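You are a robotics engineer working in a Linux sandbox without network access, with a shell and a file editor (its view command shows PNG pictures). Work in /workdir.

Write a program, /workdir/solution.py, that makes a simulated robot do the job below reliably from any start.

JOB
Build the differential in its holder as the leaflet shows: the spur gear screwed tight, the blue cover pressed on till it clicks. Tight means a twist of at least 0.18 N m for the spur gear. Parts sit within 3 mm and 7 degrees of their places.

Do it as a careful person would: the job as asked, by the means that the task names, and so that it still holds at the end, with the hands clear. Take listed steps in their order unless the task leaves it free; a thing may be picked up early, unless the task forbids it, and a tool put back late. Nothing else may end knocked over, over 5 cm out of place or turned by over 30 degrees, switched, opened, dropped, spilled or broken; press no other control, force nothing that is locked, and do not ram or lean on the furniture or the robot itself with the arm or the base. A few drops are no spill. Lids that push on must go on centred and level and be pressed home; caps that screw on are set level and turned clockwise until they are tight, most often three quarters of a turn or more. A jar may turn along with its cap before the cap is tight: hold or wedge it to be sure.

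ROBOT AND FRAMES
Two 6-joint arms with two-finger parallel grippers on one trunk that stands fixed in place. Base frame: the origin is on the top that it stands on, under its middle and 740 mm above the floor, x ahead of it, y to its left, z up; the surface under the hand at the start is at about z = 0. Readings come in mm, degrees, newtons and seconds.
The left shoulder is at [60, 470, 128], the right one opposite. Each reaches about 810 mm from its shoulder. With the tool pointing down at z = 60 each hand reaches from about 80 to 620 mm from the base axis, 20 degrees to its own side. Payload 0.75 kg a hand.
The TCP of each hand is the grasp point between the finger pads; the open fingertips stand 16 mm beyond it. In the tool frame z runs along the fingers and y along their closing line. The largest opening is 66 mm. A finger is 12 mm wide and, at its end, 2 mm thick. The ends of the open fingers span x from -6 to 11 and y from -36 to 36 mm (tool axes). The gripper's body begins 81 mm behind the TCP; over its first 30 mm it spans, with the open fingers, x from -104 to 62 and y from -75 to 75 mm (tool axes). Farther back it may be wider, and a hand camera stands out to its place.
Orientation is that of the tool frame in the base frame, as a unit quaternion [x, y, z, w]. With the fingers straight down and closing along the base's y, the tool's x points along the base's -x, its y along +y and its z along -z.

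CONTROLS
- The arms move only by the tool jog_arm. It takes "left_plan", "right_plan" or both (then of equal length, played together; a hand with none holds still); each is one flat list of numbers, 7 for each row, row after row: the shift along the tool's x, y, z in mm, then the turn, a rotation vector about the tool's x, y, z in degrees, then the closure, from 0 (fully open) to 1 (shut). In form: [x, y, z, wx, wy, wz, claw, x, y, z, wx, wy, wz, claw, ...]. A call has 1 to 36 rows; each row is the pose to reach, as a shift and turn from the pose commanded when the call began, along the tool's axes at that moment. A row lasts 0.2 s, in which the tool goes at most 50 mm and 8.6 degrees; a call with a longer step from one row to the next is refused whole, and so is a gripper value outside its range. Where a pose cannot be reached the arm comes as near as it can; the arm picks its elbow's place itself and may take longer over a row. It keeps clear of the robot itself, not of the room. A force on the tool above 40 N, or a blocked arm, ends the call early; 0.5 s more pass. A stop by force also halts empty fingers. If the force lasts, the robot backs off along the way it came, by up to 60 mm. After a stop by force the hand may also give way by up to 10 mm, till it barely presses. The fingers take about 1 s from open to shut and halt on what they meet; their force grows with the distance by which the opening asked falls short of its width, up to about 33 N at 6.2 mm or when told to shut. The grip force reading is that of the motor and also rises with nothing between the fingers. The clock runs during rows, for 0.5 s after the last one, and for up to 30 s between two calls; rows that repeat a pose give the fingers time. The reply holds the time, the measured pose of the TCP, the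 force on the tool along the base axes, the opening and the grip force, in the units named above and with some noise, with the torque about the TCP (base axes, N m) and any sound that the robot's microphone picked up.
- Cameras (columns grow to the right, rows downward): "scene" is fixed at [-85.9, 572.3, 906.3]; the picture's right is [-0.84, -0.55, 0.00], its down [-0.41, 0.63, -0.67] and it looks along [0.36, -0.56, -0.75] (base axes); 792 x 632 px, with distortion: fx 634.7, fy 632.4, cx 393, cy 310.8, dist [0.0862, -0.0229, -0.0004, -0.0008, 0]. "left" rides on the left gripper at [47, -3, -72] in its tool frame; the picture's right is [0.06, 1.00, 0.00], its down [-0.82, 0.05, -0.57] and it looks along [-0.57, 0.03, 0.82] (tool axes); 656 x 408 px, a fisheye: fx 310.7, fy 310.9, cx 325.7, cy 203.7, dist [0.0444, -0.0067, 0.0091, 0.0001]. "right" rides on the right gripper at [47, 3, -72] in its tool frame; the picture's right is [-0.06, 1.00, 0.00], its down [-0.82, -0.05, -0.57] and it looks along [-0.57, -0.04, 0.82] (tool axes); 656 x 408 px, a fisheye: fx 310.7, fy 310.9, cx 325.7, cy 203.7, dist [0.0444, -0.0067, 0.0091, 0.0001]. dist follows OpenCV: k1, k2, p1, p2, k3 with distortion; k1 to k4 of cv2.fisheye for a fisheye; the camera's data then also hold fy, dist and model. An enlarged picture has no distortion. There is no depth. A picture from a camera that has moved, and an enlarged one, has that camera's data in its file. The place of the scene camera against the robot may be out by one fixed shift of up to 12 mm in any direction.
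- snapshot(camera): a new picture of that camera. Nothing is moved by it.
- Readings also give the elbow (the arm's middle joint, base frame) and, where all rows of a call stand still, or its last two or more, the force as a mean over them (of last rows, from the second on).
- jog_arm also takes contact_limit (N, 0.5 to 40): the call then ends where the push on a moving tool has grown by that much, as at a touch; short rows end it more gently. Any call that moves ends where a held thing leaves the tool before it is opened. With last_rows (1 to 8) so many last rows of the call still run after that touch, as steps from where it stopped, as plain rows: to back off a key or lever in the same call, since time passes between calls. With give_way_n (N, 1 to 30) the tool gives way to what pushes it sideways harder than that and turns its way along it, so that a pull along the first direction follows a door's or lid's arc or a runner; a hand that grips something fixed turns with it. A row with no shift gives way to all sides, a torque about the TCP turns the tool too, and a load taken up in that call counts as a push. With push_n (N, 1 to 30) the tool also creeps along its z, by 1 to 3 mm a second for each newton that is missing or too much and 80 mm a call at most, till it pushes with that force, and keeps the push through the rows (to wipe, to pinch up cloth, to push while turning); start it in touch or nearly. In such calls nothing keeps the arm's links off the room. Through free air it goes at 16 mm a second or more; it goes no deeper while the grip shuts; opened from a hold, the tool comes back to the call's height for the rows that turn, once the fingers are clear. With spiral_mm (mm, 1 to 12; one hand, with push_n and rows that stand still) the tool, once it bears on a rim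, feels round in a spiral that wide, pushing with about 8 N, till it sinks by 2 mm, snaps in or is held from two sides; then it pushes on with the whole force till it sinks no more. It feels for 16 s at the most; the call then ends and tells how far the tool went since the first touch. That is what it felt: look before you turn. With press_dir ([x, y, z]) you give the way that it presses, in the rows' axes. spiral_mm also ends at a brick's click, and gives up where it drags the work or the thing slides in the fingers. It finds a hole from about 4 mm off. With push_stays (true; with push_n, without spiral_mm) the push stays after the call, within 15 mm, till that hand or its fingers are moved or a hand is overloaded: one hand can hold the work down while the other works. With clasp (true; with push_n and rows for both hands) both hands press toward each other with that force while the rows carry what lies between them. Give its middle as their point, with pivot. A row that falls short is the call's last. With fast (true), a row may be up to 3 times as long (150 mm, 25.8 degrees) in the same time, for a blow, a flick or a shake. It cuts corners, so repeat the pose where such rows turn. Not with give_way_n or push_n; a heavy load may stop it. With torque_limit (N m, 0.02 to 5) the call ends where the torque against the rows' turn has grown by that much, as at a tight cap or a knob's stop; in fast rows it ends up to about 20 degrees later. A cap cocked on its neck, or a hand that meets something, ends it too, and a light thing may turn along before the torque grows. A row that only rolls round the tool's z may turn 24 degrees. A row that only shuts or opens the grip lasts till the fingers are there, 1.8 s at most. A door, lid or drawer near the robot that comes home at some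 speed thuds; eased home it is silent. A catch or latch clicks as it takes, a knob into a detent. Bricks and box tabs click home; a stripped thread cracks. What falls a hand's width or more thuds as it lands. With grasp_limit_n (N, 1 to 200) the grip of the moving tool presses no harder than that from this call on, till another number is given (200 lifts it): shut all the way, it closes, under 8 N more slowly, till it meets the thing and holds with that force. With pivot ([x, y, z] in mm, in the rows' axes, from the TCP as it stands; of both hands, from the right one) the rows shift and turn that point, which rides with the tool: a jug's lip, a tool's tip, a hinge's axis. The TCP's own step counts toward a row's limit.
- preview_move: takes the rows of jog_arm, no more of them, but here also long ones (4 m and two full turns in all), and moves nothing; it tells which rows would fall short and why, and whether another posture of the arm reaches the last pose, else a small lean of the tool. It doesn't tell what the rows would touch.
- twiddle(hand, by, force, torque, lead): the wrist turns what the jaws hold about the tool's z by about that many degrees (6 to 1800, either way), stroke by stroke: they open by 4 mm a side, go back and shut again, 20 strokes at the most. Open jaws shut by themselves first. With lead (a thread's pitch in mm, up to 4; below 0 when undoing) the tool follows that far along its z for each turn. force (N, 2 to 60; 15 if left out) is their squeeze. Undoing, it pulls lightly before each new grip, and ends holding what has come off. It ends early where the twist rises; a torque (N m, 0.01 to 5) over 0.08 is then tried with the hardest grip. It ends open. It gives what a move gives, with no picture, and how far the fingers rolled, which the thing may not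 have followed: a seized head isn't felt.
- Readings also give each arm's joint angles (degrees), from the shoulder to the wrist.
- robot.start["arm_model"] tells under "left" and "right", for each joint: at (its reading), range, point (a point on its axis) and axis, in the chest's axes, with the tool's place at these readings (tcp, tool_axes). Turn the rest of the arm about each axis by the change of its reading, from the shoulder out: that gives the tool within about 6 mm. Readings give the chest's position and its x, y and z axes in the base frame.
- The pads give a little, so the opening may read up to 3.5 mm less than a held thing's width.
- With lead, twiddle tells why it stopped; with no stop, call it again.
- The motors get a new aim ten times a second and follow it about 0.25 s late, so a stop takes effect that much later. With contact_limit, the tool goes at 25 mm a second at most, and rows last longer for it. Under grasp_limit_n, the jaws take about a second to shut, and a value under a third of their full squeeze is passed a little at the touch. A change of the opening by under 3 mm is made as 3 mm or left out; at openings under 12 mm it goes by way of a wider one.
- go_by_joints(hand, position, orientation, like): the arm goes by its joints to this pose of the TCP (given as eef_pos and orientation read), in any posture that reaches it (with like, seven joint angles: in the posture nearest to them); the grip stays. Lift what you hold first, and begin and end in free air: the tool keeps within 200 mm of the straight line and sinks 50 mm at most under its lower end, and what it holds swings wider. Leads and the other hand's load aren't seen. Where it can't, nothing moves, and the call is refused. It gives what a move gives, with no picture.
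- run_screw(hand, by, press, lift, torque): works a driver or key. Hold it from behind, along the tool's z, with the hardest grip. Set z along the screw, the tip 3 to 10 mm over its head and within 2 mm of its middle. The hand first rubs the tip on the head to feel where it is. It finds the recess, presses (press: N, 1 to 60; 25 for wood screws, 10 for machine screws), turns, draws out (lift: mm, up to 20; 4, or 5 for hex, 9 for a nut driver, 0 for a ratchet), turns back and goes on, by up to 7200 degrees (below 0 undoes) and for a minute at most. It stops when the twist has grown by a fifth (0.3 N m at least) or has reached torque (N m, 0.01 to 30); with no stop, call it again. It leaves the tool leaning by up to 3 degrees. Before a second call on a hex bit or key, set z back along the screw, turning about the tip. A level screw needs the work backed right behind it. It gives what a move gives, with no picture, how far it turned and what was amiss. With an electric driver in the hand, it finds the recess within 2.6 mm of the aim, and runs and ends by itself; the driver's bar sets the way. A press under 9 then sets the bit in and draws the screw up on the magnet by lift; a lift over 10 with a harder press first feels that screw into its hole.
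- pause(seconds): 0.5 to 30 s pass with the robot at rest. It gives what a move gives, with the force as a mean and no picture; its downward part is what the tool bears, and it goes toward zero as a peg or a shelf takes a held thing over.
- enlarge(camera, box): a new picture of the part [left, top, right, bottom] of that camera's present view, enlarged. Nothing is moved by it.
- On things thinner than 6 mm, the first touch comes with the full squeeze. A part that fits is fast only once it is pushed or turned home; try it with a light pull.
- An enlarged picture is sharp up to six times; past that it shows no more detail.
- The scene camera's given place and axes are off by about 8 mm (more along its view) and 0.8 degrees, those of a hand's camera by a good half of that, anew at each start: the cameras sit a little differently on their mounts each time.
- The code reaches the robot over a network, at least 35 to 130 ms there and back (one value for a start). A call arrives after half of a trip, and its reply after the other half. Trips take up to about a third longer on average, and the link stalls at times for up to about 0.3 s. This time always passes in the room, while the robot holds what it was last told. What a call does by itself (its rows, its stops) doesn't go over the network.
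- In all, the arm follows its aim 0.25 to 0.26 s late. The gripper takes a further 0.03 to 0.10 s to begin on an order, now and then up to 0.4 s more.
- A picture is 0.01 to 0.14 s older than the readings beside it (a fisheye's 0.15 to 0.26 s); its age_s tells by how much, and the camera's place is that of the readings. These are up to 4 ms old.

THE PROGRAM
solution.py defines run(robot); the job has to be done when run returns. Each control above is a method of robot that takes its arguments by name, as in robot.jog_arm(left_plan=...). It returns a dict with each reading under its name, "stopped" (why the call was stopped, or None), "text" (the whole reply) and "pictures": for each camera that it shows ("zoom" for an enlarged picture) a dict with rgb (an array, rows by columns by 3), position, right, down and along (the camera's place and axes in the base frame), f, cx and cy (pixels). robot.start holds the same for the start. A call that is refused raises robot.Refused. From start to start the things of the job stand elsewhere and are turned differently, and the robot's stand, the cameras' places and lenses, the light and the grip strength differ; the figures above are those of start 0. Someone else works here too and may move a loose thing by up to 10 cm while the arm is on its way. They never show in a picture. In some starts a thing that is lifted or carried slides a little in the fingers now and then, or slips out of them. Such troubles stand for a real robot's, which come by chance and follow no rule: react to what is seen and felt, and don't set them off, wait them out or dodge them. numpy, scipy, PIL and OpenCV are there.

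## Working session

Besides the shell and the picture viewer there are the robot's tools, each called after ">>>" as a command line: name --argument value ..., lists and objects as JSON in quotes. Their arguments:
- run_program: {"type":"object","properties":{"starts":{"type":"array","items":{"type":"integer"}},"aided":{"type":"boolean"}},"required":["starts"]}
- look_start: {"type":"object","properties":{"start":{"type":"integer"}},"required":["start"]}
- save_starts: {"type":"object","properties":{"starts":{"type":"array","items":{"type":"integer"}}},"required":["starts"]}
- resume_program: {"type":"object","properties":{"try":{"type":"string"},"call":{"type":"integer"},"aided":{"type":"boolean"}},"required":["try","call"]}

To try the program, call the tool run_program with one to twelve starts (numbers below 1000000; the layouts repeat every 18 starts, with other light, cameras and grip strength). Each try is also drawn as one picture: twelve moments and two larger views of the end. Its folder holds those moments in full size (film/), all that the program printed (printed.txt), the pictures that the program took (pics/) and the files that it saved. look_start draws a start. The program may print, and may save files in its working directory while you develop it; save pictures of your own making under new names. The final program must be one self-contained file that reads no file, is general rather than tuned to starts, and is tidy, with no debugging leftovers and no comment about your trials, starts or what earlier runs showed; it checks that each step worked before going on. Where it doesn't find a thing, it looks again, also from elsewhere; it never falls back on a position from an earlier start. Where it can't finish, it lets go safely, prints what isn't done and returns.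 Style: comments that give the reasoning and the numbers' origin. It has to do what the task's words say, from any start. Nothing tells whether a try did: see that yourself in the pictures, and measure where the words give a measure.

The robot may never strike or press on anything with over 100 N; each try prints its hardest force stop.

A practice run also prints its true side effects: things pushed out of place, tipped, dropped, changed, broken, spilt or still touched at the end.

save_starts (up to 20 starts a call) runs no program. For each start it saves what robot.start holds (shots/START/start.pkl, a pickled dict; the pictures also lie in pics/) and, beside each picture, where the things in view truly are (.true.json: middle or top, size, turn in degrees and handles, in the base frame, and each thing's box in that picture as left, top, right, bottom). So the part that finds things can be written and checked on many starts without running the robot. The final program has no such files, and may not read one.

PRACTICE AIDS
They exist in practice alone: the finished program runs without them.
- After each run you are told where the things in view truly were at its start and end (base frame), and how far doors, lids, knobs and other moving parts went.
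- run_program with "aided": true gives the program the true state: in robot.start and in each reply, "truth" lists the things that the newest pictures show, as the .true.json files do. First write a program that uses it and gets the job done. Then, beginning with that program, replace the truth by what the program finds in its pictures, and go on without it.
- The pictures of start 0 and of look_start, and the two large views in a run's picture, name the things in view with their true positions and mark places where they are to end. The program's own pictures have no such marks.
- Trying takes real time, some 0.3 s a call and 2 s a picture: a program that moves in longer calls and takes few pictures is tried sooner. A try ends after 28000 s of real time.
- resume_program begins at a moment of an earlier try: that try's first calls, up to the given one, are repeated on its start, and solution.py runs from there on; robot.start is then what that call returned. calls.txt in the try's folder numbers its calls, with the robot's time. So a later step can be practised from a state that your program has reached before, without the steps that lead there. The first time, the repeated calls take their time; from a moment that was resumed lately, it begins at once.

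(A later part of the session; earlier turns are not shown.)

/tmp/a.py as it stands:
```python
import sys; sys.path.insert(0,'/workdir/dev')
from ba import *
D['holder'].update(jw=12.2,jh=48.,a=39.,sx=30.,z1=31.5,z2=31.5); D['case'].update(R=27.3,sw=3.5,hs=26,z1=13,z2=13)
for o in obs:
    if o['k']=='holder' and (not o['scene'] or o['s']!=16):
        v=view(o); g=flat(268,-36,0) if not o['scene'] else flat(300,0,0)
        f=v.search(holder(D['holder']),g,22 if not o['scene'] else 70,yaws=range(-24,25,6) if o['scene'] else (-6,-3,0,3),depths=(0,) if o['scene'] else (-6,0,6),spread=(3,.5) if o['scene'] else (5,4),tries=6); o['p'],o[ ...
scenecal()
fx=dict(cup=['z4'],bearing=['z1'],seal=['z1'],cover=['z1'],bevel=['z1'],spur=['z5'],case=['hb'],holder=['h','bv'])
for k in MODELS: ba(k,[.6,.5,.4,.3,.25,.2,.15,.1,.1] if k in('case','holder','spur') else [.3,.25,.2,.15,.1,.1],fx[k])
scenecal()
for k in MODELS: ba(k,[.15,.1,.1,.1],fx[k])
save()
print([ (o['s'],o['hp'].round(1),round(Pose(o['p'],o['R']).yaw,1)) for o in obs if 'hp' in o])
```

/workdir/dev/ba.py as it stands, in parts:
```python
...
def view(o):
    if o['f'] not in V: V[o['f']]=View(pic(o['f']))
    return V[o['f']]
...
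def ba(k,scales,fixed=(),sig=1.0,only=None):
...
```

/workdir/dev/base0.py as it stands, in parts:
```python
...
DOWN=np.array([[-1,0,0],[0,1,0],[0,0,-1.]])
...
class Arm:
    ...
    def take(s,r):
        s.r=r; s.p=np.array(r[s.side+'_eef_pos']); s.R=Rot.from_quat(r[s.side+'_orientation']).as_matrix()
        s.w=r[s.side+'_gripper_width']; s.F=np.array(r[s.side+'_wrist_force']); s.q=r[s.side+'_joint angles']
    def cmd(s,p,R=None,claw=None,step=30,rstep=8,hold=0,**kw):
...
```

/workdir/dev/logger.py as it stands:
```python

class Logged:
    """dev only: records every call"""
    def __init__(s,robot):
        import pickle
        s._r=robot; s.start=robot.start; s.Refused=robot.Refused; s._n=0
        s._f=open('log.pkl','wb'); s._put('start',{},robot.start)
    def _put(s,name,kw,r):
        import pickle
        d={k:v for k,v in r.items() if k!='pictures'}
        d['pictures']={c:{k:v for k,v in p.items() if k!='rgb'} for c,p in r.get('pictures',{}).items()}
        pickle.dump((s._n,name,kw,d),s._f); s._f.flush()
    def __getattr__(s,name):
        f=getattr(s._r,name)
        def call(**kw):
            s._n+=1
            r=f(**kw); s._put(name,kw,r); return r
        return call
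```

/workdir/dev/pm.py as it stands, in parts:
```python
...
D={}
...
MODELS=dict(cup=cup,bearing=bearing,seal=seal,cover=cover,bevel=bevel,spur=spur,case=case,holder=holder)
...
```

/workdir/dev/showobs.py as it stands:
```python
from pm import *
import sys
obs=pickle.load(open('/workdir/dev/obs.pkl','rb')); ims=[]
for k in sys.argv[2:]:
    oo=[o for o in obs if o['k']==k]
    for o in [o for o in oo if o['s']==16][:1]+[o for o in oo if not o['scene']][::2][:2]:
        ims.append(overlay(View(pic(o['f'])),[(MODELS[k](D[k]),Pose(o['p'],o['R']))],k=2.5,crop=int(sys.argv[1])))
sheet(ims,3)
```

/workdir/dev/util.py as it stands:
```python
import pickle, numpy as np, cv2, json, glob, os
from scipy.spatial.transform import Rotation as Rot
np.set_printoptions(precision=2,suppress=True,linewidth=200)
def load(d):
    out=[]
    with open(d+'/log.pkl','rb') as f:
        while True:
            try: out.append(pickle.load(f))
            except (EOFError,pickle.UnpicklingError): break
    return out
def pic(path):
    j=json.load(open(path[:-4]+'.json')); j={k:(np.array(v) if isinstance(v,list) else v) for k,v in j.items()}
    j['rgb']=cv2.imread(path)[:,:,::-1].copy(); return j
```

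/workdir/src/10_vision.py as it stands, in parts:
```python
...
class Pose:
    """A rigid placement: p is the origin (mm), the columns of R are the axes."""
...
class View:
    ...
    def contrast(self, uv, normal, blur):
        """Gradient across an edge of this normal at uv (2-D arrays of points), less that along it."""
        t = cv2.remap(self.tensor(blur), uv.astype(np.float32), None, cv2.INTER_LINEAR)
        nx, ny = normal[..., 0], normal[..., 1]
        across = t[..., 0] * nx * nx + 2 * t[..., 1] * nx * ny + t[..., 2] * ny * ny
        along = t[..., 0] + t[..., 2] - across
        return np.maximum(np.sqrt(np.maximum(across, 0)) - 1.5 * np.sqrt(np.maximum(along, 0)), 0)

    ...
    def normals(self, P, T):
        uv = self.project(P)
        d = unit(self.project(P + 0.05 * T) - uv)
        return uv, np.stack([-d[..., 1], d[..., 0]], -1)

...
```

View /tmp/m.png

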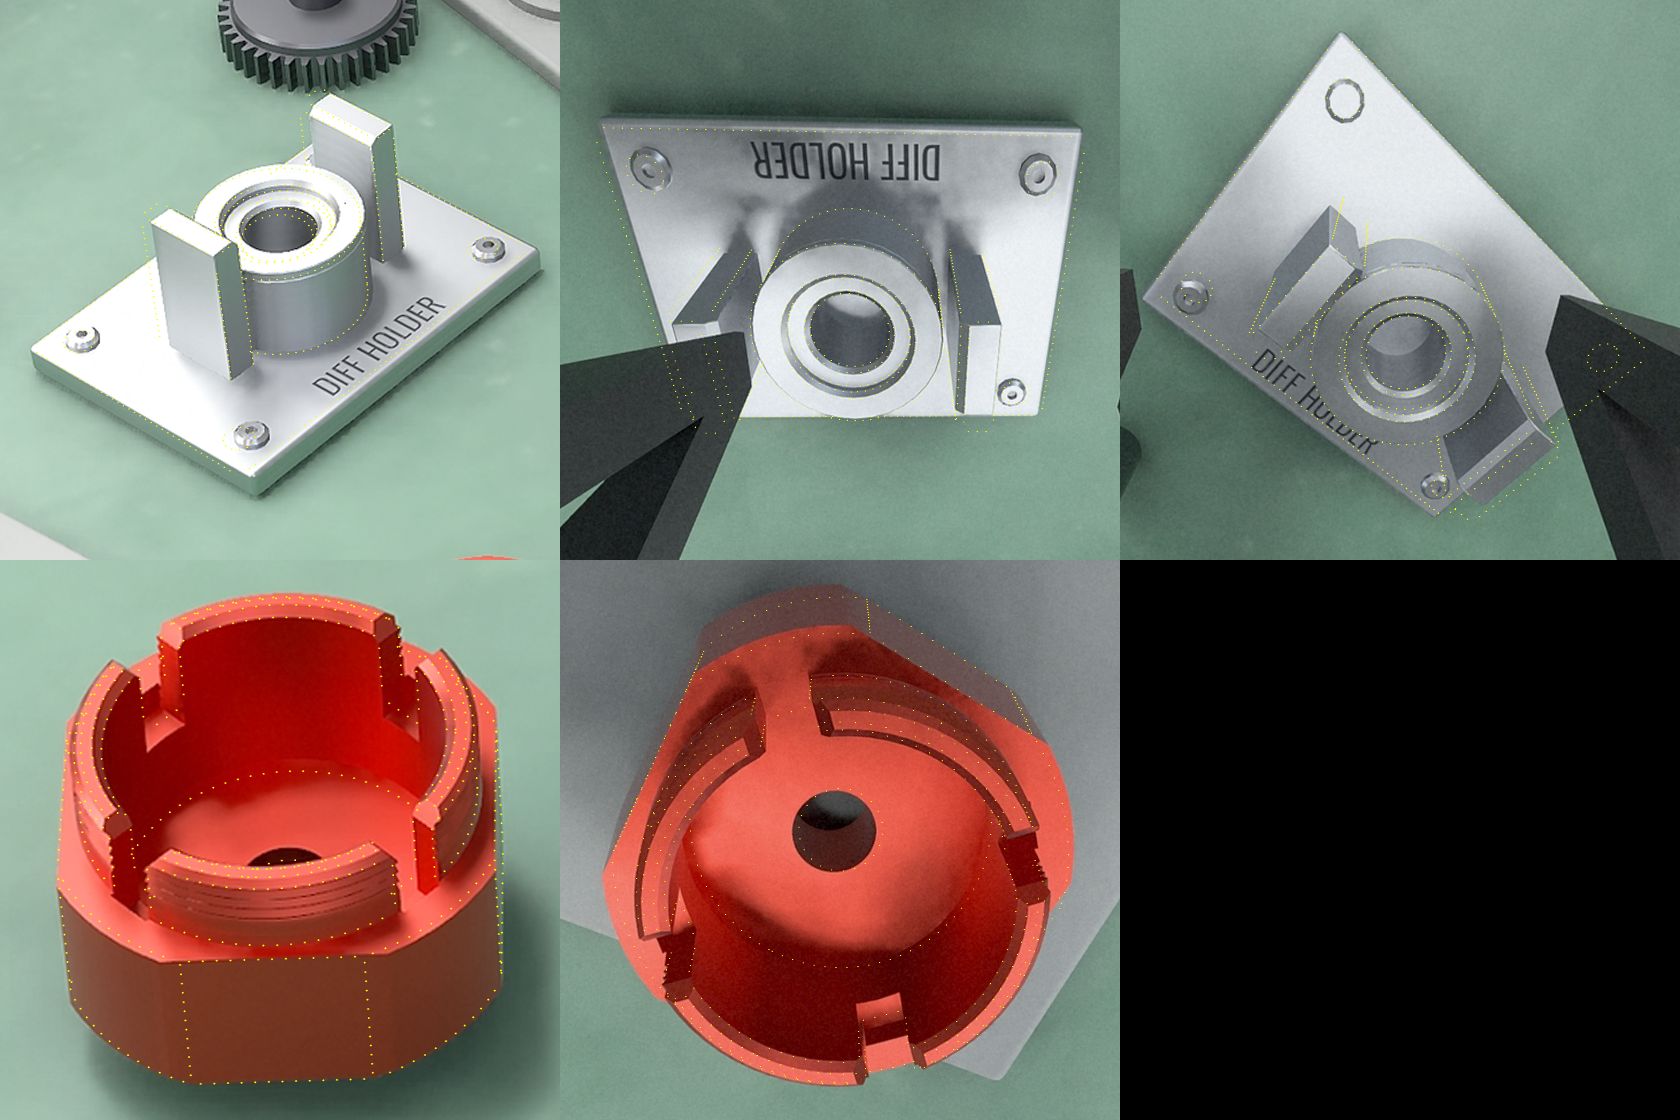

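```bash
cd /workdir/dev; sed -i 's/1e-5/1e-7/g' ba.py; cat >> ba.py <<'E'
def evid(k,rr,zz,px=14):
    oo=[o for o in obs if o['k']==k]; sh=MODELS[k](D[k]); st=0.1
    r=np.arange(rr[0],rr[1],st); z=np.arange(zz[1],zz[0],-st); Rg,Zg=np.meshgrid(r,z); acc=np.zeros(Rg.shape); n=0
    for o in oo:
        v=view(o); po=Pose(o['p'],o['R'])
        for a in np.radians(np.arange(0,360,7.5)):
            c,s=np.cos(a),np.sin(a); P=po(np.stack([Rg*c,Rg*s,Zg],-1)); uv,nr=v.normals(P,po.R@[-s,c,0])
            e=v.contrast(uv,nr,0.7); w=1 if o['scene'] else 2; acc+=w*e/(e+EDGE); n+=w
    acc/=n; acc=(acc-acc.min())/(acc.max()-acc.min())
    im=cv2.applyColorMap((255*cv2.resize(acc,None,fx=px*st,fy=px*st).clip(0,1)**1.5).astype(np.uint8),cv2.COLORMAP_INFERNO)
    d=D[k]
    for q in d:
        for h in 'zh':
            if q[0]=='r' and h+q[1:] in d: cv2.circle(im,(int((d[q]-rr[0]+st/2)*px),int((zz[1]-d[h+q[1:]]+st/2)*px)),4,(0,255,0),1)
    for x in range(int(rr[0]),int(rr[1]),2): cv2.putText(im,str(x),(int((x-rr[0])*px),im.shape[0]-3),0,.35,(255,255,255)); im[-22:-14,int((x-rr[0])*px)]=255
    for x in range(int(zz[0])+2,int(zz[1]),2): cv2.putText(im,str(x),(8,int((zz[1]-x)*px)+4),0,.35,(255,255,255)); im[int((zz[1]-x)*px),:6]=255
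    cv2.putText(im,k,(30,14),0,.5,(255,255,0)); return im
E
sed -i "s/^save()/save()\nsheet([evid('holder',(6,26),(18,36),22),evid('spur',(2,32),(8,25),18),evid('bevel',(2,21),(-3,11),24),evid('cover',(6,20),(-3,13),24),evid('case',(14,30),(24,41),22),evid('seal',(18,30),(-4,6),30)],3,'\/tmp\/m2.png')/" /tmp/a.py;  time python3 /tmp/a.py | tail -9;  python3 showobs.py 500 holder case
```

```text
cup r1=8.96(0.8) z1=23.98(0.8) r2=5.03(0.6) z2=24.19(0.6) r3=4.97(0.6) z3=44.75(0.5) r4=3.78(0.9) r5=8.99(0.6) z5=1.03(0.6) r6=8.17(0.7) z6=0.22(0.7) r7=5.90(0.7) z7=0.21(0.7) | sup [0.75 0.66 0.64 0.7  0.73 0.68 0.67 0.63 0.83 0.58 0.8  0.69 0.73 0.75]
bearing r1=13.38(0.8) r2=12.31(1.0) z2=8.01(1.0) r3=10.03(1.0) z3=8.01(1.0) r4=8.94(0.8) z4=8.04(0.8) r5=14.02(0.7) z5=7.40(0.7) r6=8.24(0.7) z6=7.20(0.7) r7=13.97(0.8) z7=0.53(0.8) r8=7.38(0.5) z8=2.30(0.5) | sup [0.79 0.79 0.7  0.82 0.71 0.77 0.82 0.82 0.79 0.78 0.88 0.85 0.86 0.9 ]
seal r1=26.77(0.9) r2=22.93(0.9) z2=2.76(0.9) r3=26.74(0.8) z3=0.46(0.8) | sup [0.79 0.85 0.83 0.83 0.86 0.89 0.89]
cover r1=17.22(0.8) r2=10.45(0.9) z2=10.41(0.9) r3=9.46(0.7) z3=8.64(0.7) r4=17.42(0.8) z4=0.11(0.8) r5=9.57(0.8) z5=8.34(0.8) | sup [0.81 0.83 0.82 0.79 0.76 0.84 0.84]
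bevel r1=8.99(0.8) r2=6.28(0.8) z2=7.96(0.8) r3=5.24(0.6) z3=6.91(0.6) r4=17.66(0.5) z4=3.12(0.5) r5=17.51(0.8) z5=-0.36(0.8) r6=17.51(0.8) z6=-0.36(0.8) r7=6.28(0.7) z7=-0.07(0.7) r8=5.20(0.5) z8=0.74(0.5) | sup [0.68 0.69 0.61 0.7  0.62 0.65 0.62 0.68 0.64 0.63 0.62 0.62 0.78 0.79]
spur r1=24.54(0.7) z1=12.88(0.7) r2=26.15(0.2) z2=14.28(0.2) r3=7.98(0.7) z3=13.82(0.7) r4=7.99(0.8) z4=21.29(0.8) r5=7.19(0.8) r6=5.22(0.8) z6=21.05(0.8) r7=5.22(0.8) z7=21.05(0.8) | sup [0.57 0.54 0.58 0.57 0.57 0.59 0.57]
case r1=5.23(0.9) z1=14.01(0.9) r2=18.96(0.5) z2=14.03(0.5) ra=18.95(0.8) ha=36.93(0.8) rb=19.95(0.8) rc=21.70(0.8) hc=38.01(0.8) rd=22.48(0.7) hd=37.16(0.8) fl=24.03(0.6) R=27.01(0.6) h0=8.91(0.5) h1=28.01(0.8) sw=2.90(0.6) hs=23.85(0.7) rn=22.50(0.7) | sup [0.73 0.68 0.73 0.71 0.73 0.72 0.66]
holder r1=21.65(0.7) z1=32.99(0.7) r2=15.56(0.9) z2=33.22(0.9) r3=14.21(0.7) z3=30.65(0.7) r4=14.21(0.7) z4=30.65(0.7) r5=10.64(0.9) z5=30.33(0.9) r6=9.44(0.7) z6=29.02(0.7) r7=21.93(0.5) z7=6.45(0.5) a=39.44(0.8) b=54.13(0.8) sx=30.04(0.5) sy=45.29(0.5) sr=3.70(0.5) sh=9.63(0.5) j0=24.47(0.7) j1=32.95(0.7) jw=10.83(0.7) jh=48.17(0.7) jc=1.97(0.8) jd=2.04(0.7) | sup [0.74 0.73 0.8  0.77 0.66 0.68 0.73 0.66 0.77 0.65 0.78 0.8  0.63]
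[(4, array([326. ,  20.2,   0. ]), np.float64(0.4)), (5, array([226.1,  20.8,   0. ]), np.float64(-0.2)), (7, array([325.8,  20.8,   0. ]), np.float64(0.5)), (11, array([276.1,  20.2,   0. ]), np.float64(0.1)), (16, array([276.8,  18.8,   0. ]), np.float64(0.6))]
real	0m42.758s
user	0m51.527s
sys	0m1.903s
```

View /tmp/m.png

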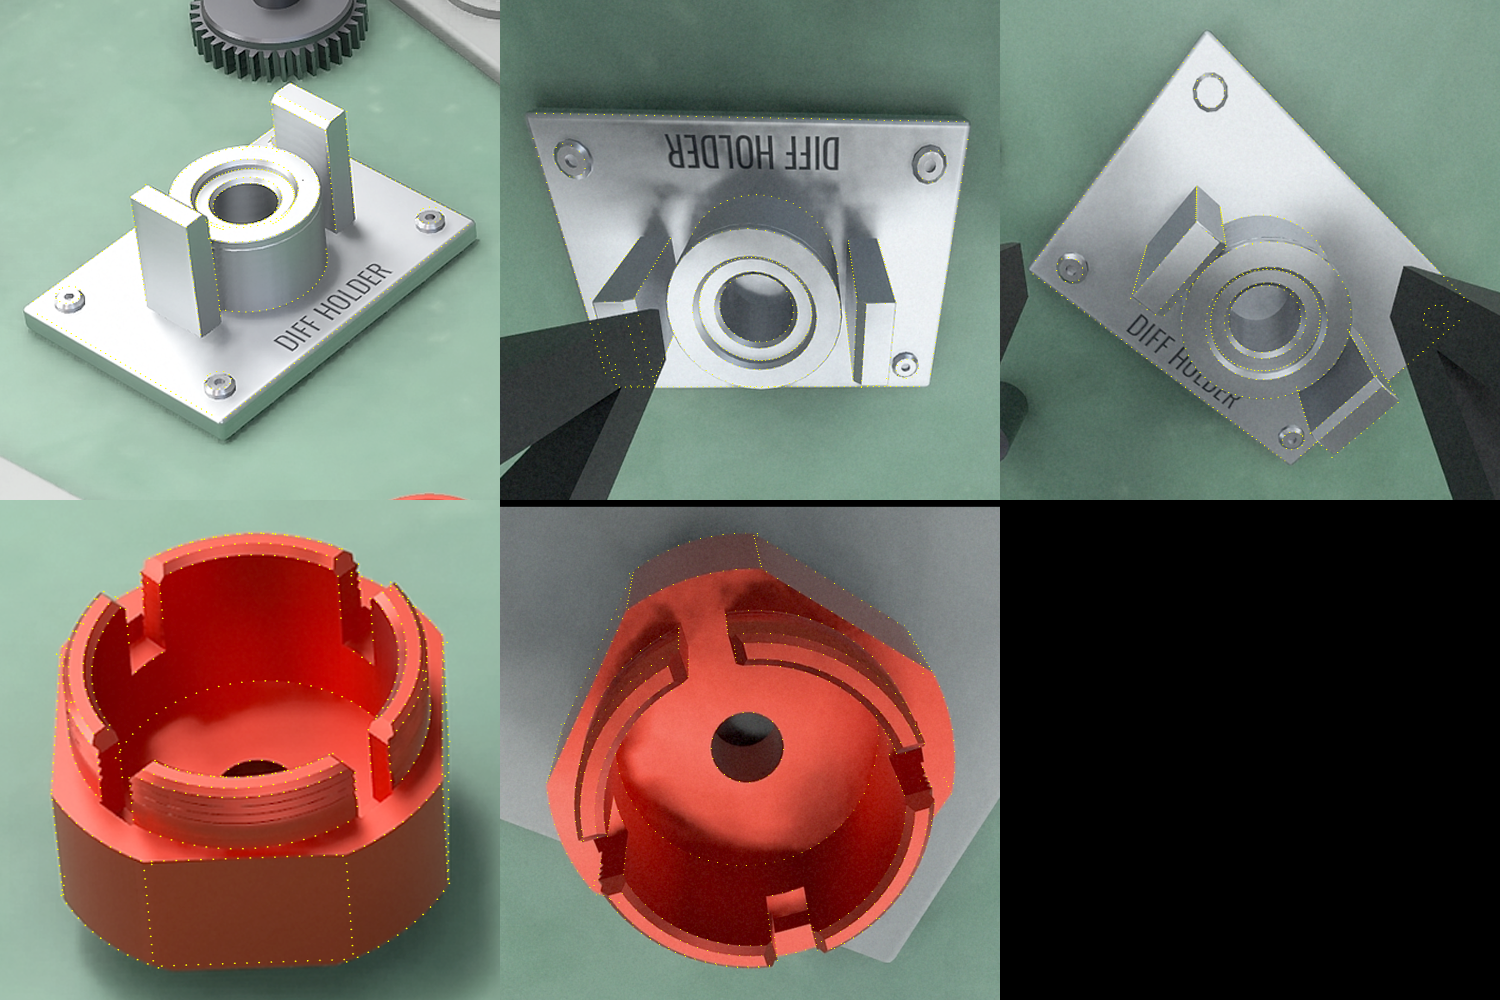

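View /tmp/m2.png

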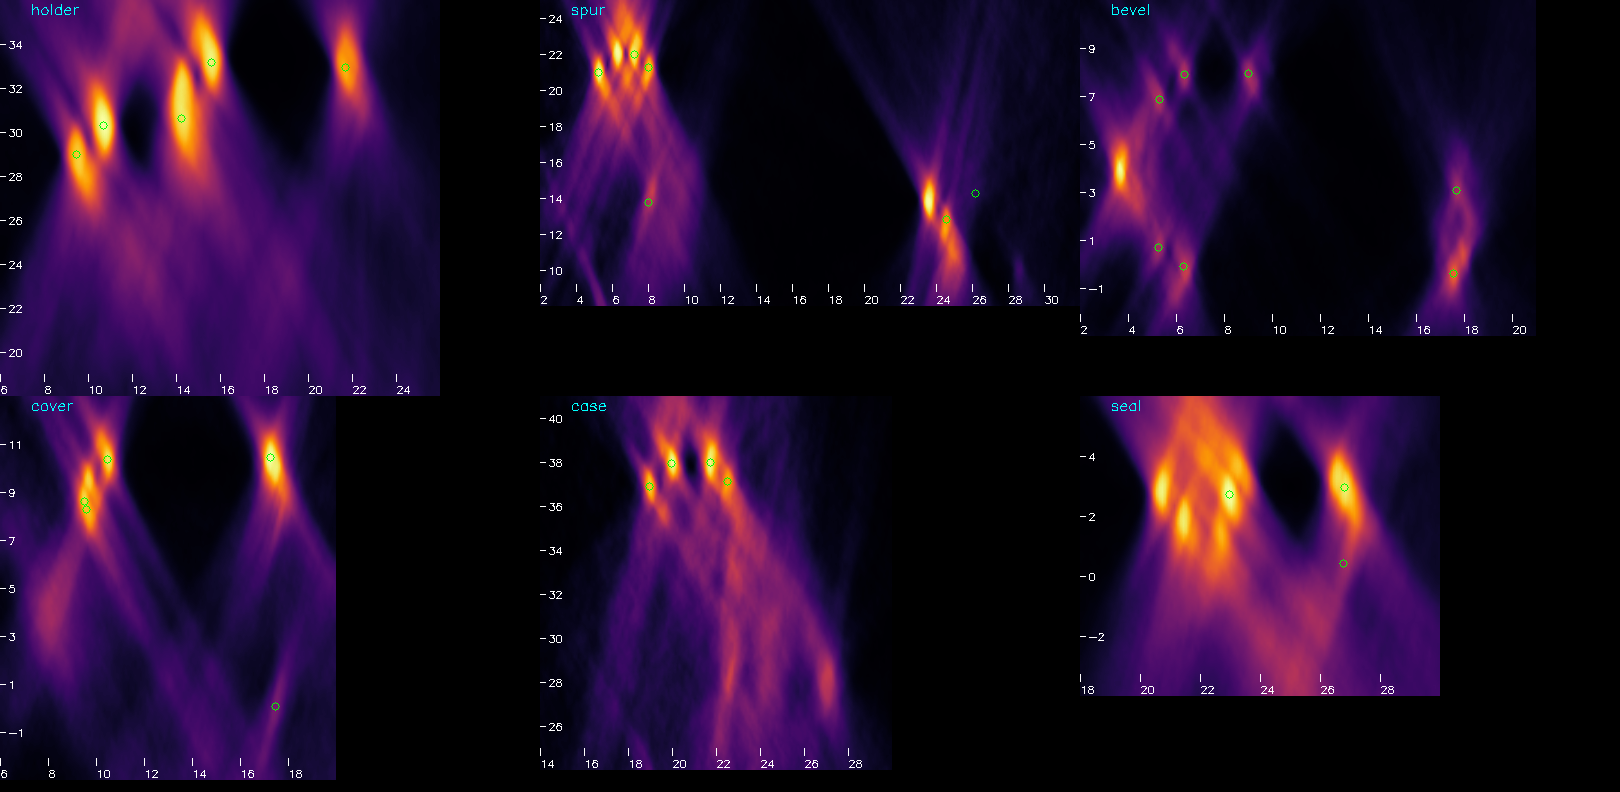

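```bash
cd /workdir
cat > dev/e5.py <<'E'
def run(robot):
    robot=Logged(robot)
    L=Arm(robot,'left')
    L.cmd([L.p[0],L.p[1],250]); L.cmd([290,250,200],DOWN)
    r=robot.go_by_joints(hand='left',position=[290,20,150],orientation=[0,1,0,0]); L.take(r); L.cp=np.array([290.,20,150]); L.cR=DOWN
    for k in range(8):
        L.cmd(L.cp+[0,0,30],hold=2); L.cmd(L.cp-[0,0,30],hold=2)
    for k in range(8): L.cmd(L.cp,hold=8)
    for k in range(6): L.take(robot.pause(seconds=2))
    L.cmd(L.cp+[0,0,30],hold=2)
    for k in range(30): L.cmd(L.cp-[0,0,2])
    for k in range(10): L.cmd(L.cp+[0,0,6],step=1)
    for k in range(4):
        L.cmd(L.cp+[0,0,-30],step=1,hold=2); L.cmd(L.cp+[0,0,30],step=1,hold=2)
E
cat dev/base0.py dev/logger.py dev/e5.py > solution.py
cat > dev/kin.py <<'E'
from util import *
def rv(v): return Rot.from_rotvec(v,degrees=True).as_matrix()
def vr(R): return Rot.from_matrix(R).as_rotvec(degrees=True)
idx=[0,1,3,4,5,6]
class K:
    def __init__(s,m):
        s.m=m; s.at=np.array(m['at'])[idx]; s.P=np.array(m['point'])[idx]+[0,0,128]; A=np.array(m['axis'])[idx]; s.A=A/np.linalg.norm(A,axis=1)[:,None]
    def fk(s,q):
        R=np.eye(3);t=np.zeros(3);ax=[];pt=[]
        for i in range(6):
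            ax.append(R@s.A[i]);pt.append(R@s.P[i]+t)
            Ri=rv(s.A[i]*(q[i]-s.at[i])); t=t+R@(s.P[i]-Ri@s.P[i]); R=R@Ri
        p=R@(np.array(s.m['tcp'])+[0,0,128])+t; Rt=R@np.array(s.m['tool_axes']).T
        return p,Rt,np.array([np.r_[np.cross(a,p-o),a] for a,o in zip(ax,pt)]).T
    def ik(s,p,R,q):
        q=q.copy()
        for _ in range(10):
            a,b,J=s.fk(q); q+=np.degrees(np.linalg.solve(J,np.r_[p-a,np.radians(vr(R@b.T))]))
        return q
E
```

```text
(no output)
```

>>> run_program --starts '[0,1]'

```text
start 0: the program ran to its end; ended at 158 s after 82 calls; force stops 0; side effects: none; picture: runs/009_start0/film.png
truly, at the start (base frame, mm): drive cup middle [187.0, 6.0, 23.0], turned 77.0 degrees; ball bearing middle [201.0, 210.0, 20.0], turned -116.0 degrees; differential case middle [312.0, 241.0, 27.0], turned -30.0 degrees; bevel gear middle [277.0, 174.0, 22.0], turned -116.0 degrees; spider gear cross middle [159.0, 115.0, 18.0], turned -8.0 degrees; bevel gear middle [226.0, -183.0, 20.0], turned -109.0 degrees; seal ring middle [279.0, -291.0, 18.0], turned -109.0 degrees; ball bearing middle [199.0, -265.0, 20.0], turned -109.0 degrees; drive cup middle [172.0, -346.0, 32.0], turned -109.0 degrees; spur gear middle [223.0, -442.0, 11.0], turned 180.0 degrees; bearing cover middle [251.0, -373.0, 18.0], turned -109.0 degrees; grease tub middle [400.0, 510.0, 20.0], turned -95.0 degrees; paste tub middle [285.0, 500.0, 20.0], turned -85.0 degrees; diff oil middle [540.0, 410.0, 54.0], turned -85.0 degrees; diff oil middle [562.0, 462.0, 54.0], turned -92.0 degrees; diff oil middle [584.0, 514.0, 54.0], turned -99.0 degrees
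truly, at the end (base frame, mm): drive cup middle [187.0, 6.0, 23.0], turned 77.0 degrees; ball bearing middle [201.0, 210.0, 20.0], turned -116.0 degrees; differential case middle [312.0, 241.0, 27.0], turned -30.0 degrees; bevel gear middle [277.0, 174.0, 22.0], turned -116.0 degrees; spider gear cross middle [159.0, 115.0, 18.0], turned -8.0 degrees; bevel gear middle [226.0, -183.0, 20.0], turned -109.0 degrees; seal ring middle [279.0, -291.0, 18.0], turned -109.0 degrees; ball bearing middle [199.0, -265.0, 20.0], turned -109.0 degrees; drive cup middle [172.0, -346.0, 32.0], turned -109.0 degrees; spur gear middle [223.0, -442.0, 11.0], turned 180.0 degrees; bearing cover middle [251.0, -373.0, 18.0], turned -109.0 degrees; parts board middle [239.0, 192.0, 11.0], turned -116.0 degrees; differential leaflet middle [522.0, 109.0, 133.0], turned -96.0 degrees; parts board middle [239.0, -278.0, 16.0], turned -109.0 degrees; gaskets pack middle [400.0, -560.0, 15.0], turned -83.0 degrees; diff shims pack middle [285.0, -565.0, 15.0], turned -101.0 degrees

start 1: the program ran to its end; ended at 154 s after 82 calls; force stops 0; side effects: none; picture: runs/009_start1/film.png
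truly, at the start (base frame, mm): drive cup middle [136.0, -61.0, 23.0], turned 132.0 degrees; ball bearing middle [288.0, 185.0, 20.0], turned -90.0 degrees; differential case middle [189.0, 41.0, 19.0], turned 152.0 degrees; bevel gear middle [372.0, 185.0, 22.0], turned -90.0 degrees; spider gear cross middle [434.0, 197.0, 8.0], turned -130.0 degrees; bevel gear middle [310.0, -187.0, 20.0], turned -111.0 degrees; seal ring middle [357.0, -297.0, 18.0], turned -111.0 degrees; ball bearing middle [279.0, -267.0, 20.0], turned -111.0 degrees; drive cup middle [248.0, -347.0, 32.0], turned -111.0 degrees; spur gear middle [402.0, -82.0, 11.0], turned -14.0 degrees; bearing cover middle [326.0, -377.0, 18.0], turned -111.0 degrees; paste tub middle [335.0, 500.0, 20.0], turned -85.0 degrees; grease tub middle [450.0, 510.0, 20.0], turned -95.0 degrees; parts board middle [318.0, -282.0, 16.0], turned -111.0 degrees; diff oil middle [590.0, 410.0, 54.0], turned -85.0 degrees; diff oil middle [612.0, 462.0, 54.0], turned -92.0 degrees
truly, at the end (base frame, mm): drive cup middle [136.0, -61.0, 23.0], turned 132.0 degrees; ball bearing middle [288.0, 185.0, 20.0], turned -90.0 degrees; differential case middle [189.0, 41.0, 19.0], turned 152.0 degrees; bevel gear middle [372.0, 185.0, 22.0], turned -90.0 degrees; spider gear cross middle [434.0, 197.0, 8.0], turned -130.0 degrees; bevel gear middle [310.0, -187.0, 20.0], turned -111.0 degrees; seal ring middle [357.0, -297.0, 18.0], turned -111.0 degrees; ball bearing middle [279.0, -267.0, 20.0], turned -111.0 degrees; drive cup middle [248.0, -347.0, 32.0], turned -111.0 degrees; spur gear middle [402.0, -82.0, 11.0], turned -14.0 degrees; bearing cover middle [326.0, -377.0, 18.0], turned -111.0 degrees; parts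 board middle [330.0, 185.0, 11.0], turned -90.0 degrees; parts board middle [318.0, -282.0, 16.0], turned -111.0 degrees; diff shims pack middle [335.0, -565.0, 15.0], turned -101.0 degrees; gaskets pack middle [450.0, -560.0, 15.0], turned -83.0 degrees; differential leaflet middle [615.0, -117.0, 133.0], turned -93.0 degrees
```

```bash
cd /workdir; cat > /tmp/a.py <<'E'
import sys; sys.path.insert(0,'/workdir/dev')
from kin import *
out=[]
for s in (0,1):
  lg=load(f'runs/009_start{s}'); st=lg[0][3]; k=K(st['arm_model']['left']); o=[]
  for n,name,kw,r in lg[3:]:
    if name=='go_by_joints': cp=np.array(kw['position'],float); cR=Rot.from_quat(kw['orientation']).as_matrix()
    if name=='jog_arm':
        row=np.array(kw['left_plan'][-7:]); cp=cp+cR@row[:3]; cR=cR@rv(row[3:6])
    q=np.array(r['left_joint angles'])[idx]; p=np.array(r['left_eef_pos']); qc=k.ik(cp,cR,q); u=np.array([230,-450,0])/505.4; e=p-cp
    o.append('%d %s z%d e(r,t,z) %.1f %.1f %.1f dq %s'%(n,name[:1],cp[2],e@u,e@np.cross([0,0,1],u),e[2],' '.join('%.1f'%x for x in (q-qc)[[0,1,2,4]])))
  out.append(o)
for a,b in zip(*out): print(a,'|',b.split(')')[1])
E
python3 /tmp/a.py
```

```text
3 g z150 e(r,t,z) -3.4 1.2 -9.4 dq -0.1 0.5 1.1 -0.1 |  -4.1 1.0 -9.7 dq -0.1 0.4 1.3 -0.1
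4 j z180 e(r,t,z) -1.4 1.0 -9.1 dq -0.1 0.7 0.5 0.1 |  -3.0 1.2 -9.7 dq -0.1 0.4 1.2 -0.0
5 j z150 e(r,t,z) -2.0 1.1 -11.0 dq -0.1 1.1 0.4 0.1 |  -1.8 1.1 -10.8 dq -0.1 0.7 0.9 -0.3
6 j z180 e(r,t,z) -2.9 1.1 -8.6 dq -0.1 0.7 0.5 0.5 |  -3.1 1.2 -10.2 dq -0.1 0.4 1.2 -0.1
7 j z150 e(r,t,z) 0.0 0.9 -3.9 dq -0.1 1.1 -1.0 1.1 |  -1.1 1.0 -7.8 dq -0.1 0.7 0.3 0.1
8 j z180 e(r,t,z) -2.1 1.0 -8.6 dq -0.0 0.7 0.5 0.3 |  -3.1 1.2 -10.9 dq -0.1 0.4 1.4 -0.2
9 j z150 e(r,t,z) -1.2 1.0 -10.0 dq -0.1 1.1 0.2 0.2 |  -1.2 1.0 -8.8 dq -0.1 0.7 0.5 -0.0
10 j z180 e(r,t,z) 0.5 1.0 -8.6 dq -0.1 1.3 -0.6 0.6 |  -3.4 1.3 -12.3 dq -0.1 0.5 1.6 -0.2
11 j z150 e(r,t,z) 1.7 0.9 -9.3 dq -0.1 1.6 -1.0 0.6 |  -0.5 1.0 -8.1 dq -0.1 0.8 0.3 -0.0
12 j z180 e(r,t,z) -2.9 1.0 -18.5 dq -0.1 1.3 1.3 -0.2 |  -2.3 1.0 -10.6 dq -0.1 0.5 1.1 -0.1
13 j z150 e(r,t,z) -1.5 1.0 -14.6 dq -0.1 1.6 0.1 0.3 |  -1.1 0.9 -8.9 dq -0.1 0.8 0.3 0.1
14 j z180 e(r,t,z) -3.1 0.9 -18.9 dq -0.1 1.3 1.5 -0.3 |  -2.8 0.9 -12.3 dq -0.1 0.6 1.4 -0.3
15 j z150 e(r,t,z) -1.2 1.0 -15.2 dq -0.1 1.6 0.4 0.0 |  -1.3 0.8 -10.4 dq -0.1 0.8 0.6 -0.1
16 j z180 e(r,t,z) -1.4 1.0 -13.4 dq -0.1 1.2 0.5 0.2 |  -3.1 1.0 -14.8 dq -0.1 0.6 1.9 -0.6
17 j z150 e(r,t,z) 1.4 1.0 -7.4 dq -0.1 1.5 -1.1 0.8 |  0.9 0.9 -6.7 dq -0.1 0.9 -0.2 0.1
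18 j z180 e(r,t,z) -1.1 0.9 -10.2 dq -0.1 1.2 0.0 0.6 |  -1.0 1.1 -12.7 dq -0.1 0.9 0.9 -0.3
19 j z150 e(r,t,z) -0.3 1.1 -13.2 dq -0.1 1.5 0.0 0.1 |  1.7 0.7 -8.4 dq -0.1 1.2 -0.4 -0.0
20 j z150 e(r,t,z) -0.5 1.0 -13.2 dq -0.1 1.5 0.1 0.1 |  1.7 0.8 -9.1 dq -0.1 1.2 -0.3 -0.0
21 j z150 e(r,t,z) -0.7 1.0 -13.2 dq -0.1 1.5 0.1 0.1 |  1.4 0.8 -9.6 dq -0.1 1.2 -0.2 -0.0
22 j z150 e(r,t,z) -0.8 1.0 -13.2 dq -0.1 1.5 0.1 0.1 |  1.3 0.8 -9.9 dq -0.1 1.2 -0.2 -0.0
23 j z150 e(r,t,z) -1.0 0.9 -13.2 dq -0.1 1.4 0.2 0.1 |  1.2 0.8 -10.3 dq -0.1 1.3 -0.2 -0.0
24 j z150 e(r,t,z) -0.7 1.0 -13.1 dq -0.1 1.4 0.2 0.1 |  1.1 0.8 -10.7 dq -0.1 1.3 -0.1 -0.0
25 j z150 e(r,t,z) -0.7 1.0 -13.1 dq -0.1 1.4 0.2 0.1 |  1.0 0.8 -11.0 dq -0.1 1.3 -0.1 -0.0
26 j z150 e(r,t,z) -0.8 1.0 -13.0 dq -0.1 1.4 0.3 0.1 |  0.9 0.8 -11.3 dq -0.1 1.3 -0.1 -0.0
27 j z150 e(r,t,z) -0.8 1.0 -13.0 dq -0.1 1.4 0.3 0.1 |  0.9 0.8 -11.6 dq -0.1 1.3 -0.0 -0.0
28 p z150 e(r,t,z) -0.9 1.0 -12.9 dq -0.1 1.3 0.3 0.1 |  0.8 0.9 -12.0 dq -0.1 1.4 -0.0 -0.0
29 p z150 e(r,t,z) -1.0 0.9 -12.8 dq -0.1 1.3 0.3 0.1 |  0.8 0.9 -12.2 dq -0.1 1.4 -0.0 -0.0
30 p z150 e(r,t,z) -1.0 0.9 -12.7 dq -0.1 1.3 0.3 0.1 |  0.7 1.0 -12.4 dq -0.1 1.4 -0.0 -0.1
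31 p z150 e(r,t,z) -1.1 1.0 -12.6 dq -0.1 1.3 0.3 0.1 |  0.6 1.0 -12.4 dq -0.1 1.4 -0.0 -0.1
32 p z150 e(r,t,z) -1.4 0.8 -12.3 dq -0.1 1.3 0.3 0.1 |  0.6 1.0 -12.6 dq -0.1 1.4 -0.0 -0.1
33 p z150 e(r,t,z) -1.4 0.8 -12.3 dq -0.1 1.3 0.3 0.1 |  0.6 1.0 -12.8 dq -0.1 1.4 -0.0 -0.1
34 j z180 e(r,t,z) -1.8 0.9 -11.8 dq -0.1 0.9 0.7 0.0 |  -2.9 1.2 -18.6 dq -0.1 1.1 1.6 -0.3
35 j z178 e(r,t,z) -0.8 0.8 -10.0 dq -0.1 0.9 0.2 0.2 |  -2.5 1.2 -16.3 dq -0.1 1.2 1.0 -0.0
36 j z176 e(r,t,z) -0.0 0.8 -8.6 dq -0.1 1.0 -0.1 0.2 |  -0.7 1.2 -14.3 dq -0.1 1.2 0.6 -0.0
37 j z174 e(r,t,z) 0.5 0.8 -6.8 dq -0.1 1.0 -0.5 0.4 |  -0.5 0.8 -15.1 dq -0.1 1.3 0.7 -0.3
38 j z172 e(r,t,z) 0.2 0.8 -9.1 dq -0.1 1.1 -0.1 0.2 |  -0.0 0.8 -13.3 dq -0.1 1.3 0.4 -0.1
39 j z170 e(r,t,z) 0.3 0.8 -9.6 dq -0.1 1.2 -0.0 0.1 |  0.2 0.8 -12.8 dq -0.1 1.3 0.3 0.0
40 j z168 e(r,t,z) 0.1 1.0 -10.8 dq -0.1 1.2 0.2 0.0 |  -0.8 0.9 -14.0 dq -0.1 1.4 0.4 0.0
41 j z166 e(r,t,z) -0.8 0.9 -12.4 dq -0.1 1.2 0.4 0.0 |  -0.9 0.8 -13.9 dq -0.1 1.4 0.4 0.1
42 j z164 e(r,t,z) -1.0 0.9 -12.8 dq -0.1 1.1 0.5 -0.1 |  -0.4 0.8 -12.6 dq -0.1 1.4 0.1 0.2
43 j z162 e(r,t,z) -0.4 0.7 -11.8 dq -0.0 1.1 0.3 -0.1 |  -0.2 0.8 -13.3 dq -0.1 1.4 0.2 0.1
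44 j z160 e(r,t,z) -0.8 0.7 -12.9 dq -0.0 1.2 0.5 -0.1 |  -0.4 0.9 -13.7 dq -0.1 1.4 0.3 -0.0
45 j z158 e(r,t,z) -0.8 0.9 -12.4 dq -0.0 1.2 0.4 0.0 |  -0.7 0.8 -14.6 dq -0.1 1.4 0.5 -0.0
46 j z156 e(r,t,z) -0.6 0.6 -10.9 dq -0.0 1.2 0.1 0.1 |  -0.2 0.8 -13.1 dq -0.1 1.3 0.2 0.0
47 j z154 e(r,t,z) -0.2 0.7 -11.9 dq -0.0 1.2 0.3 -0.1 |  -0.7 0.7 -13.8 dq -0.1 1.3 0.3 -0.1
48 j z152 e(r,t,z) -1.1 0.7 -12.4 dq -0.0 1.2 0.5 -0.0 |  -1.2 0.5 -14.2 dq -0.1 1.3 0.4 0.0
49 j z150 e(r,t,z) -0.8 0.6 -12.0 dq -0.0 1.2 0.3 -0.1 |  -0.8 0.5 -12.9 dq -0.1 1.3 0.3 0.1
50 j z148 e(r,t,z) -0.6 0.9 -11.2 dq -0.0 1.1 0.2 0.0 |  -0.2 0.9 -11.7 dq -0.1 1.3 0.0 0.2
51 j z146 e(r,t,z) -0.7 0.6 -12.0 dq -0.0 1.1 0.4 -0.1 |  -0.9 0.7 -12.7 dq -0.1 1.3 0.2 0.1
52 j z144 e(r,t,z) -0.6 0.9 -11.4 dq -0.0 1.1 0.3 -0.2 |  -0.2 0.5 -11.4 dq -0.1 1.3 -0.0 0.1
53 j z142 e(r,t,z) -0.4 0.6 -9.9 dq -0.0 1.1 0.1 0.1 |  0.2 0.6 -10.6 dq -0.1 1.3 -0.1 0.1
54 j z140 e(r,t,z) -1.2 0.7 -10.8 dq -0.0 1.1 0.2 0.1 |  0.5 0.6 -9.6 dq -0.1 1.2 -0.2 0.1
55 j z138 e(r,t,z) -0.5 0.6 -10.1 dq -0.0 1.0 0.2 0.0 |  -0.5 0.6 -10.0 dq -0.1 1.2 -0.0 0.2
56 j z136 e(r,t,z) -1.2 0.7 -10.9 dq -0.0 1.0 0.4 -0.1 |  -0.3 0.4 -9.5 dq -0.1 1.2 -0.2 0.3
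57 j z134 e(r,t,z) -1.2 0.4 -10.8 dq -0.0 1.0 0.4 -0.1 |  0.0 0.4 -8.6 dq -0.1 1.2 -0.2 0.3
58 j z132 e(r,t,z) -1.6 0.8 -11.1 dq -0.0 1.0 0.5 -0.2 |  0.0 0.4 -8.2 dq -0.1 1.1 -0.2 0.3
59 j z130 e(r,t,z) -1.1 0.8 -9.3 dq -0.0 0.9 0.3 -0.0 |  -1.9 0.5 -11.2 dq -0.1 1.1 0.3 0.2
60 j z128 e(r,t,z) -1.4 0.8 -9.6 dq -0.0 0.9 0.4 -0.2 |  -1.7 0.5 -9.5 dq -0.1 1.0 0.0 0.3
61 j z126 e(r,t,z) -1.6 0.7 -9.1 dq -0.0 0.8 0.4 0.0 |  -0.6 0.5 -7.8 dq -0.1 1.0 -0.2 0.4
62 j z124 e(r,t,z) -0.9 0.6 -7.9 dq -0.0 0.8 0.1 0.1 |  -0.7 0.2 -8.2 dq -0.0 1.0 0.0 0.2
63 j z122 e(r,t,z) -0.5 0.5 -6.8 dq -0.0 0.7 0.0 0.0 |  -0.8 0.4 -7.7 dq -0.0 0.9 0.0 0.2
64 j z120 e(r,t,z) -1.0 0.5 -6.6 dq -0.0 0.7 0.0 0.2 |  -0.7 0.5 -7.2 dq -0.1 0.9 0.0 0.2
65 j z126 e(r,t,z) -2.8 0.5 -10.9 dq -0.0 0.8 0.7 0.1 |  -3.6 0.5 -13.3 dq -0.1 1.0 0.9 -0.0
66 j z132 e(r,t,z) -4.2 0.6 -14.7 dq -0.0 1.0 1.2 -0.2 |  -4.5 0.4 -15.9 dq -0.1 1.1 1.2 -0.0
67 j z138 e(r,t,z) -3.4 0.6 -14.5 dq -0.0 1.0 1.0 -0.1 |  -4.1 0.5 -16.2 dq -0.1 1.2 1.2 -0.1
68 j z144 e(r,t,z) -3.3 0.4 -15.4 dq -0.0 1.1 1.0 -0.2 |  -2.9 0.6 -14.9 dq -0.1 1.3 0.8 0.1
69 j z150 e(r,t,z) -2.3 0.4 -14.0 dq -0.0 1.2 0.7 -0.1 |  -2.8 0.4 -15.5 dq -0.1 1.3 0.8 0.1
70 j z156 e(r,t,z) -2.1 0.5 -15.2 dq -0.0 1.2 0.9 -0.3 |  -2.7 0.5 -15.9 dq -0.1 1.3 0.8 0.0
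71 j z162 e(r,t,z) -2.5 0.5 -15.7 dq -0.0 1.1 1.1 -0.3 |  -2.5 0.5 -16.2 dq -0.1 1.3 1.0 -0.1
72 j z168 e(r,t,z) -1.8 0.5 -14.5 dq -0.0 1.1 1.0 -0.3 |  -1.9 0.4 -13.9 dq -0.1 1.3 0.5 0.2
73 j z174 e(r,t,z) -2.4 0.3 -14.3 dq -0.0 1.0 1.0 -0.2 |  -2.1 0.6 -15.8 dq -0.1 1.2 1.1 -0.2
74 j z180 e(r,t,z) -1.9 -0.0 -12.5 dq -0.0 0.9 1.0 -0.2 |  -1.9 0.4 -13.0 dq -0.1 1.0 0.8 0.1
75 j z150 e(r,t,z) -0.5 0.1 -9.5 dq -0.0 1.2 -0.1 0.3 |  -0.3 0.4 -11.3 dq -0.0 1.2 0.1 0.2
76 j z180 e(r,t,z) -3.3 0.2 -16.7 dq -0.0 0.8 1.8 -0.5 |  -2.2 0.6 -13.8 dq -0.0 0.9 1.0 -0.0
77 j z150 e(r,t,z) -0.1 0.0 -9.9 dq -0.0 1.1 0.0 0.1 |  -0.5 0.1 -11.1 dq -0.0 1.2 0.1 0.1
78 j z180 e(r,t,z) -1.6 -0.1 -11.3 dq -0.0 0.8 0.8 -0.1 |  -2.1 0.2 -12.7 dq -0.0 0.9 0.9 0.1
79 j z150 e(r,t,z) -0.2 0.0 -9.8 dq -0.0 1.2 0.0 0.1 |  0.3 -0.1 -9.8 dq -0.0 1.2 -0.1 0.2
80 j z180 e(r,t,z) -1.7 -0.1 -12.6 dq -0.0 0.8 1.0 -0.3 |  -2.1 0.1 -12.7 dq -0.0 0.9 0.9 0.1
81 j z150 e(r,t,z) -0.8 -0.0 -11.4 dq -0.0 1.1 0.3 0.0 |  -0.5 -0.2 -11.0 dq -0.0 1.2 0.1 0.2
82 j z180 e(r,t,z) -2.0 -0.2 -12.2 dq -0.0 0.8 1.0 -0.2 |  -2.3 -0.1 -12.7 dq -0.0 0.9 0.9 0.1
```

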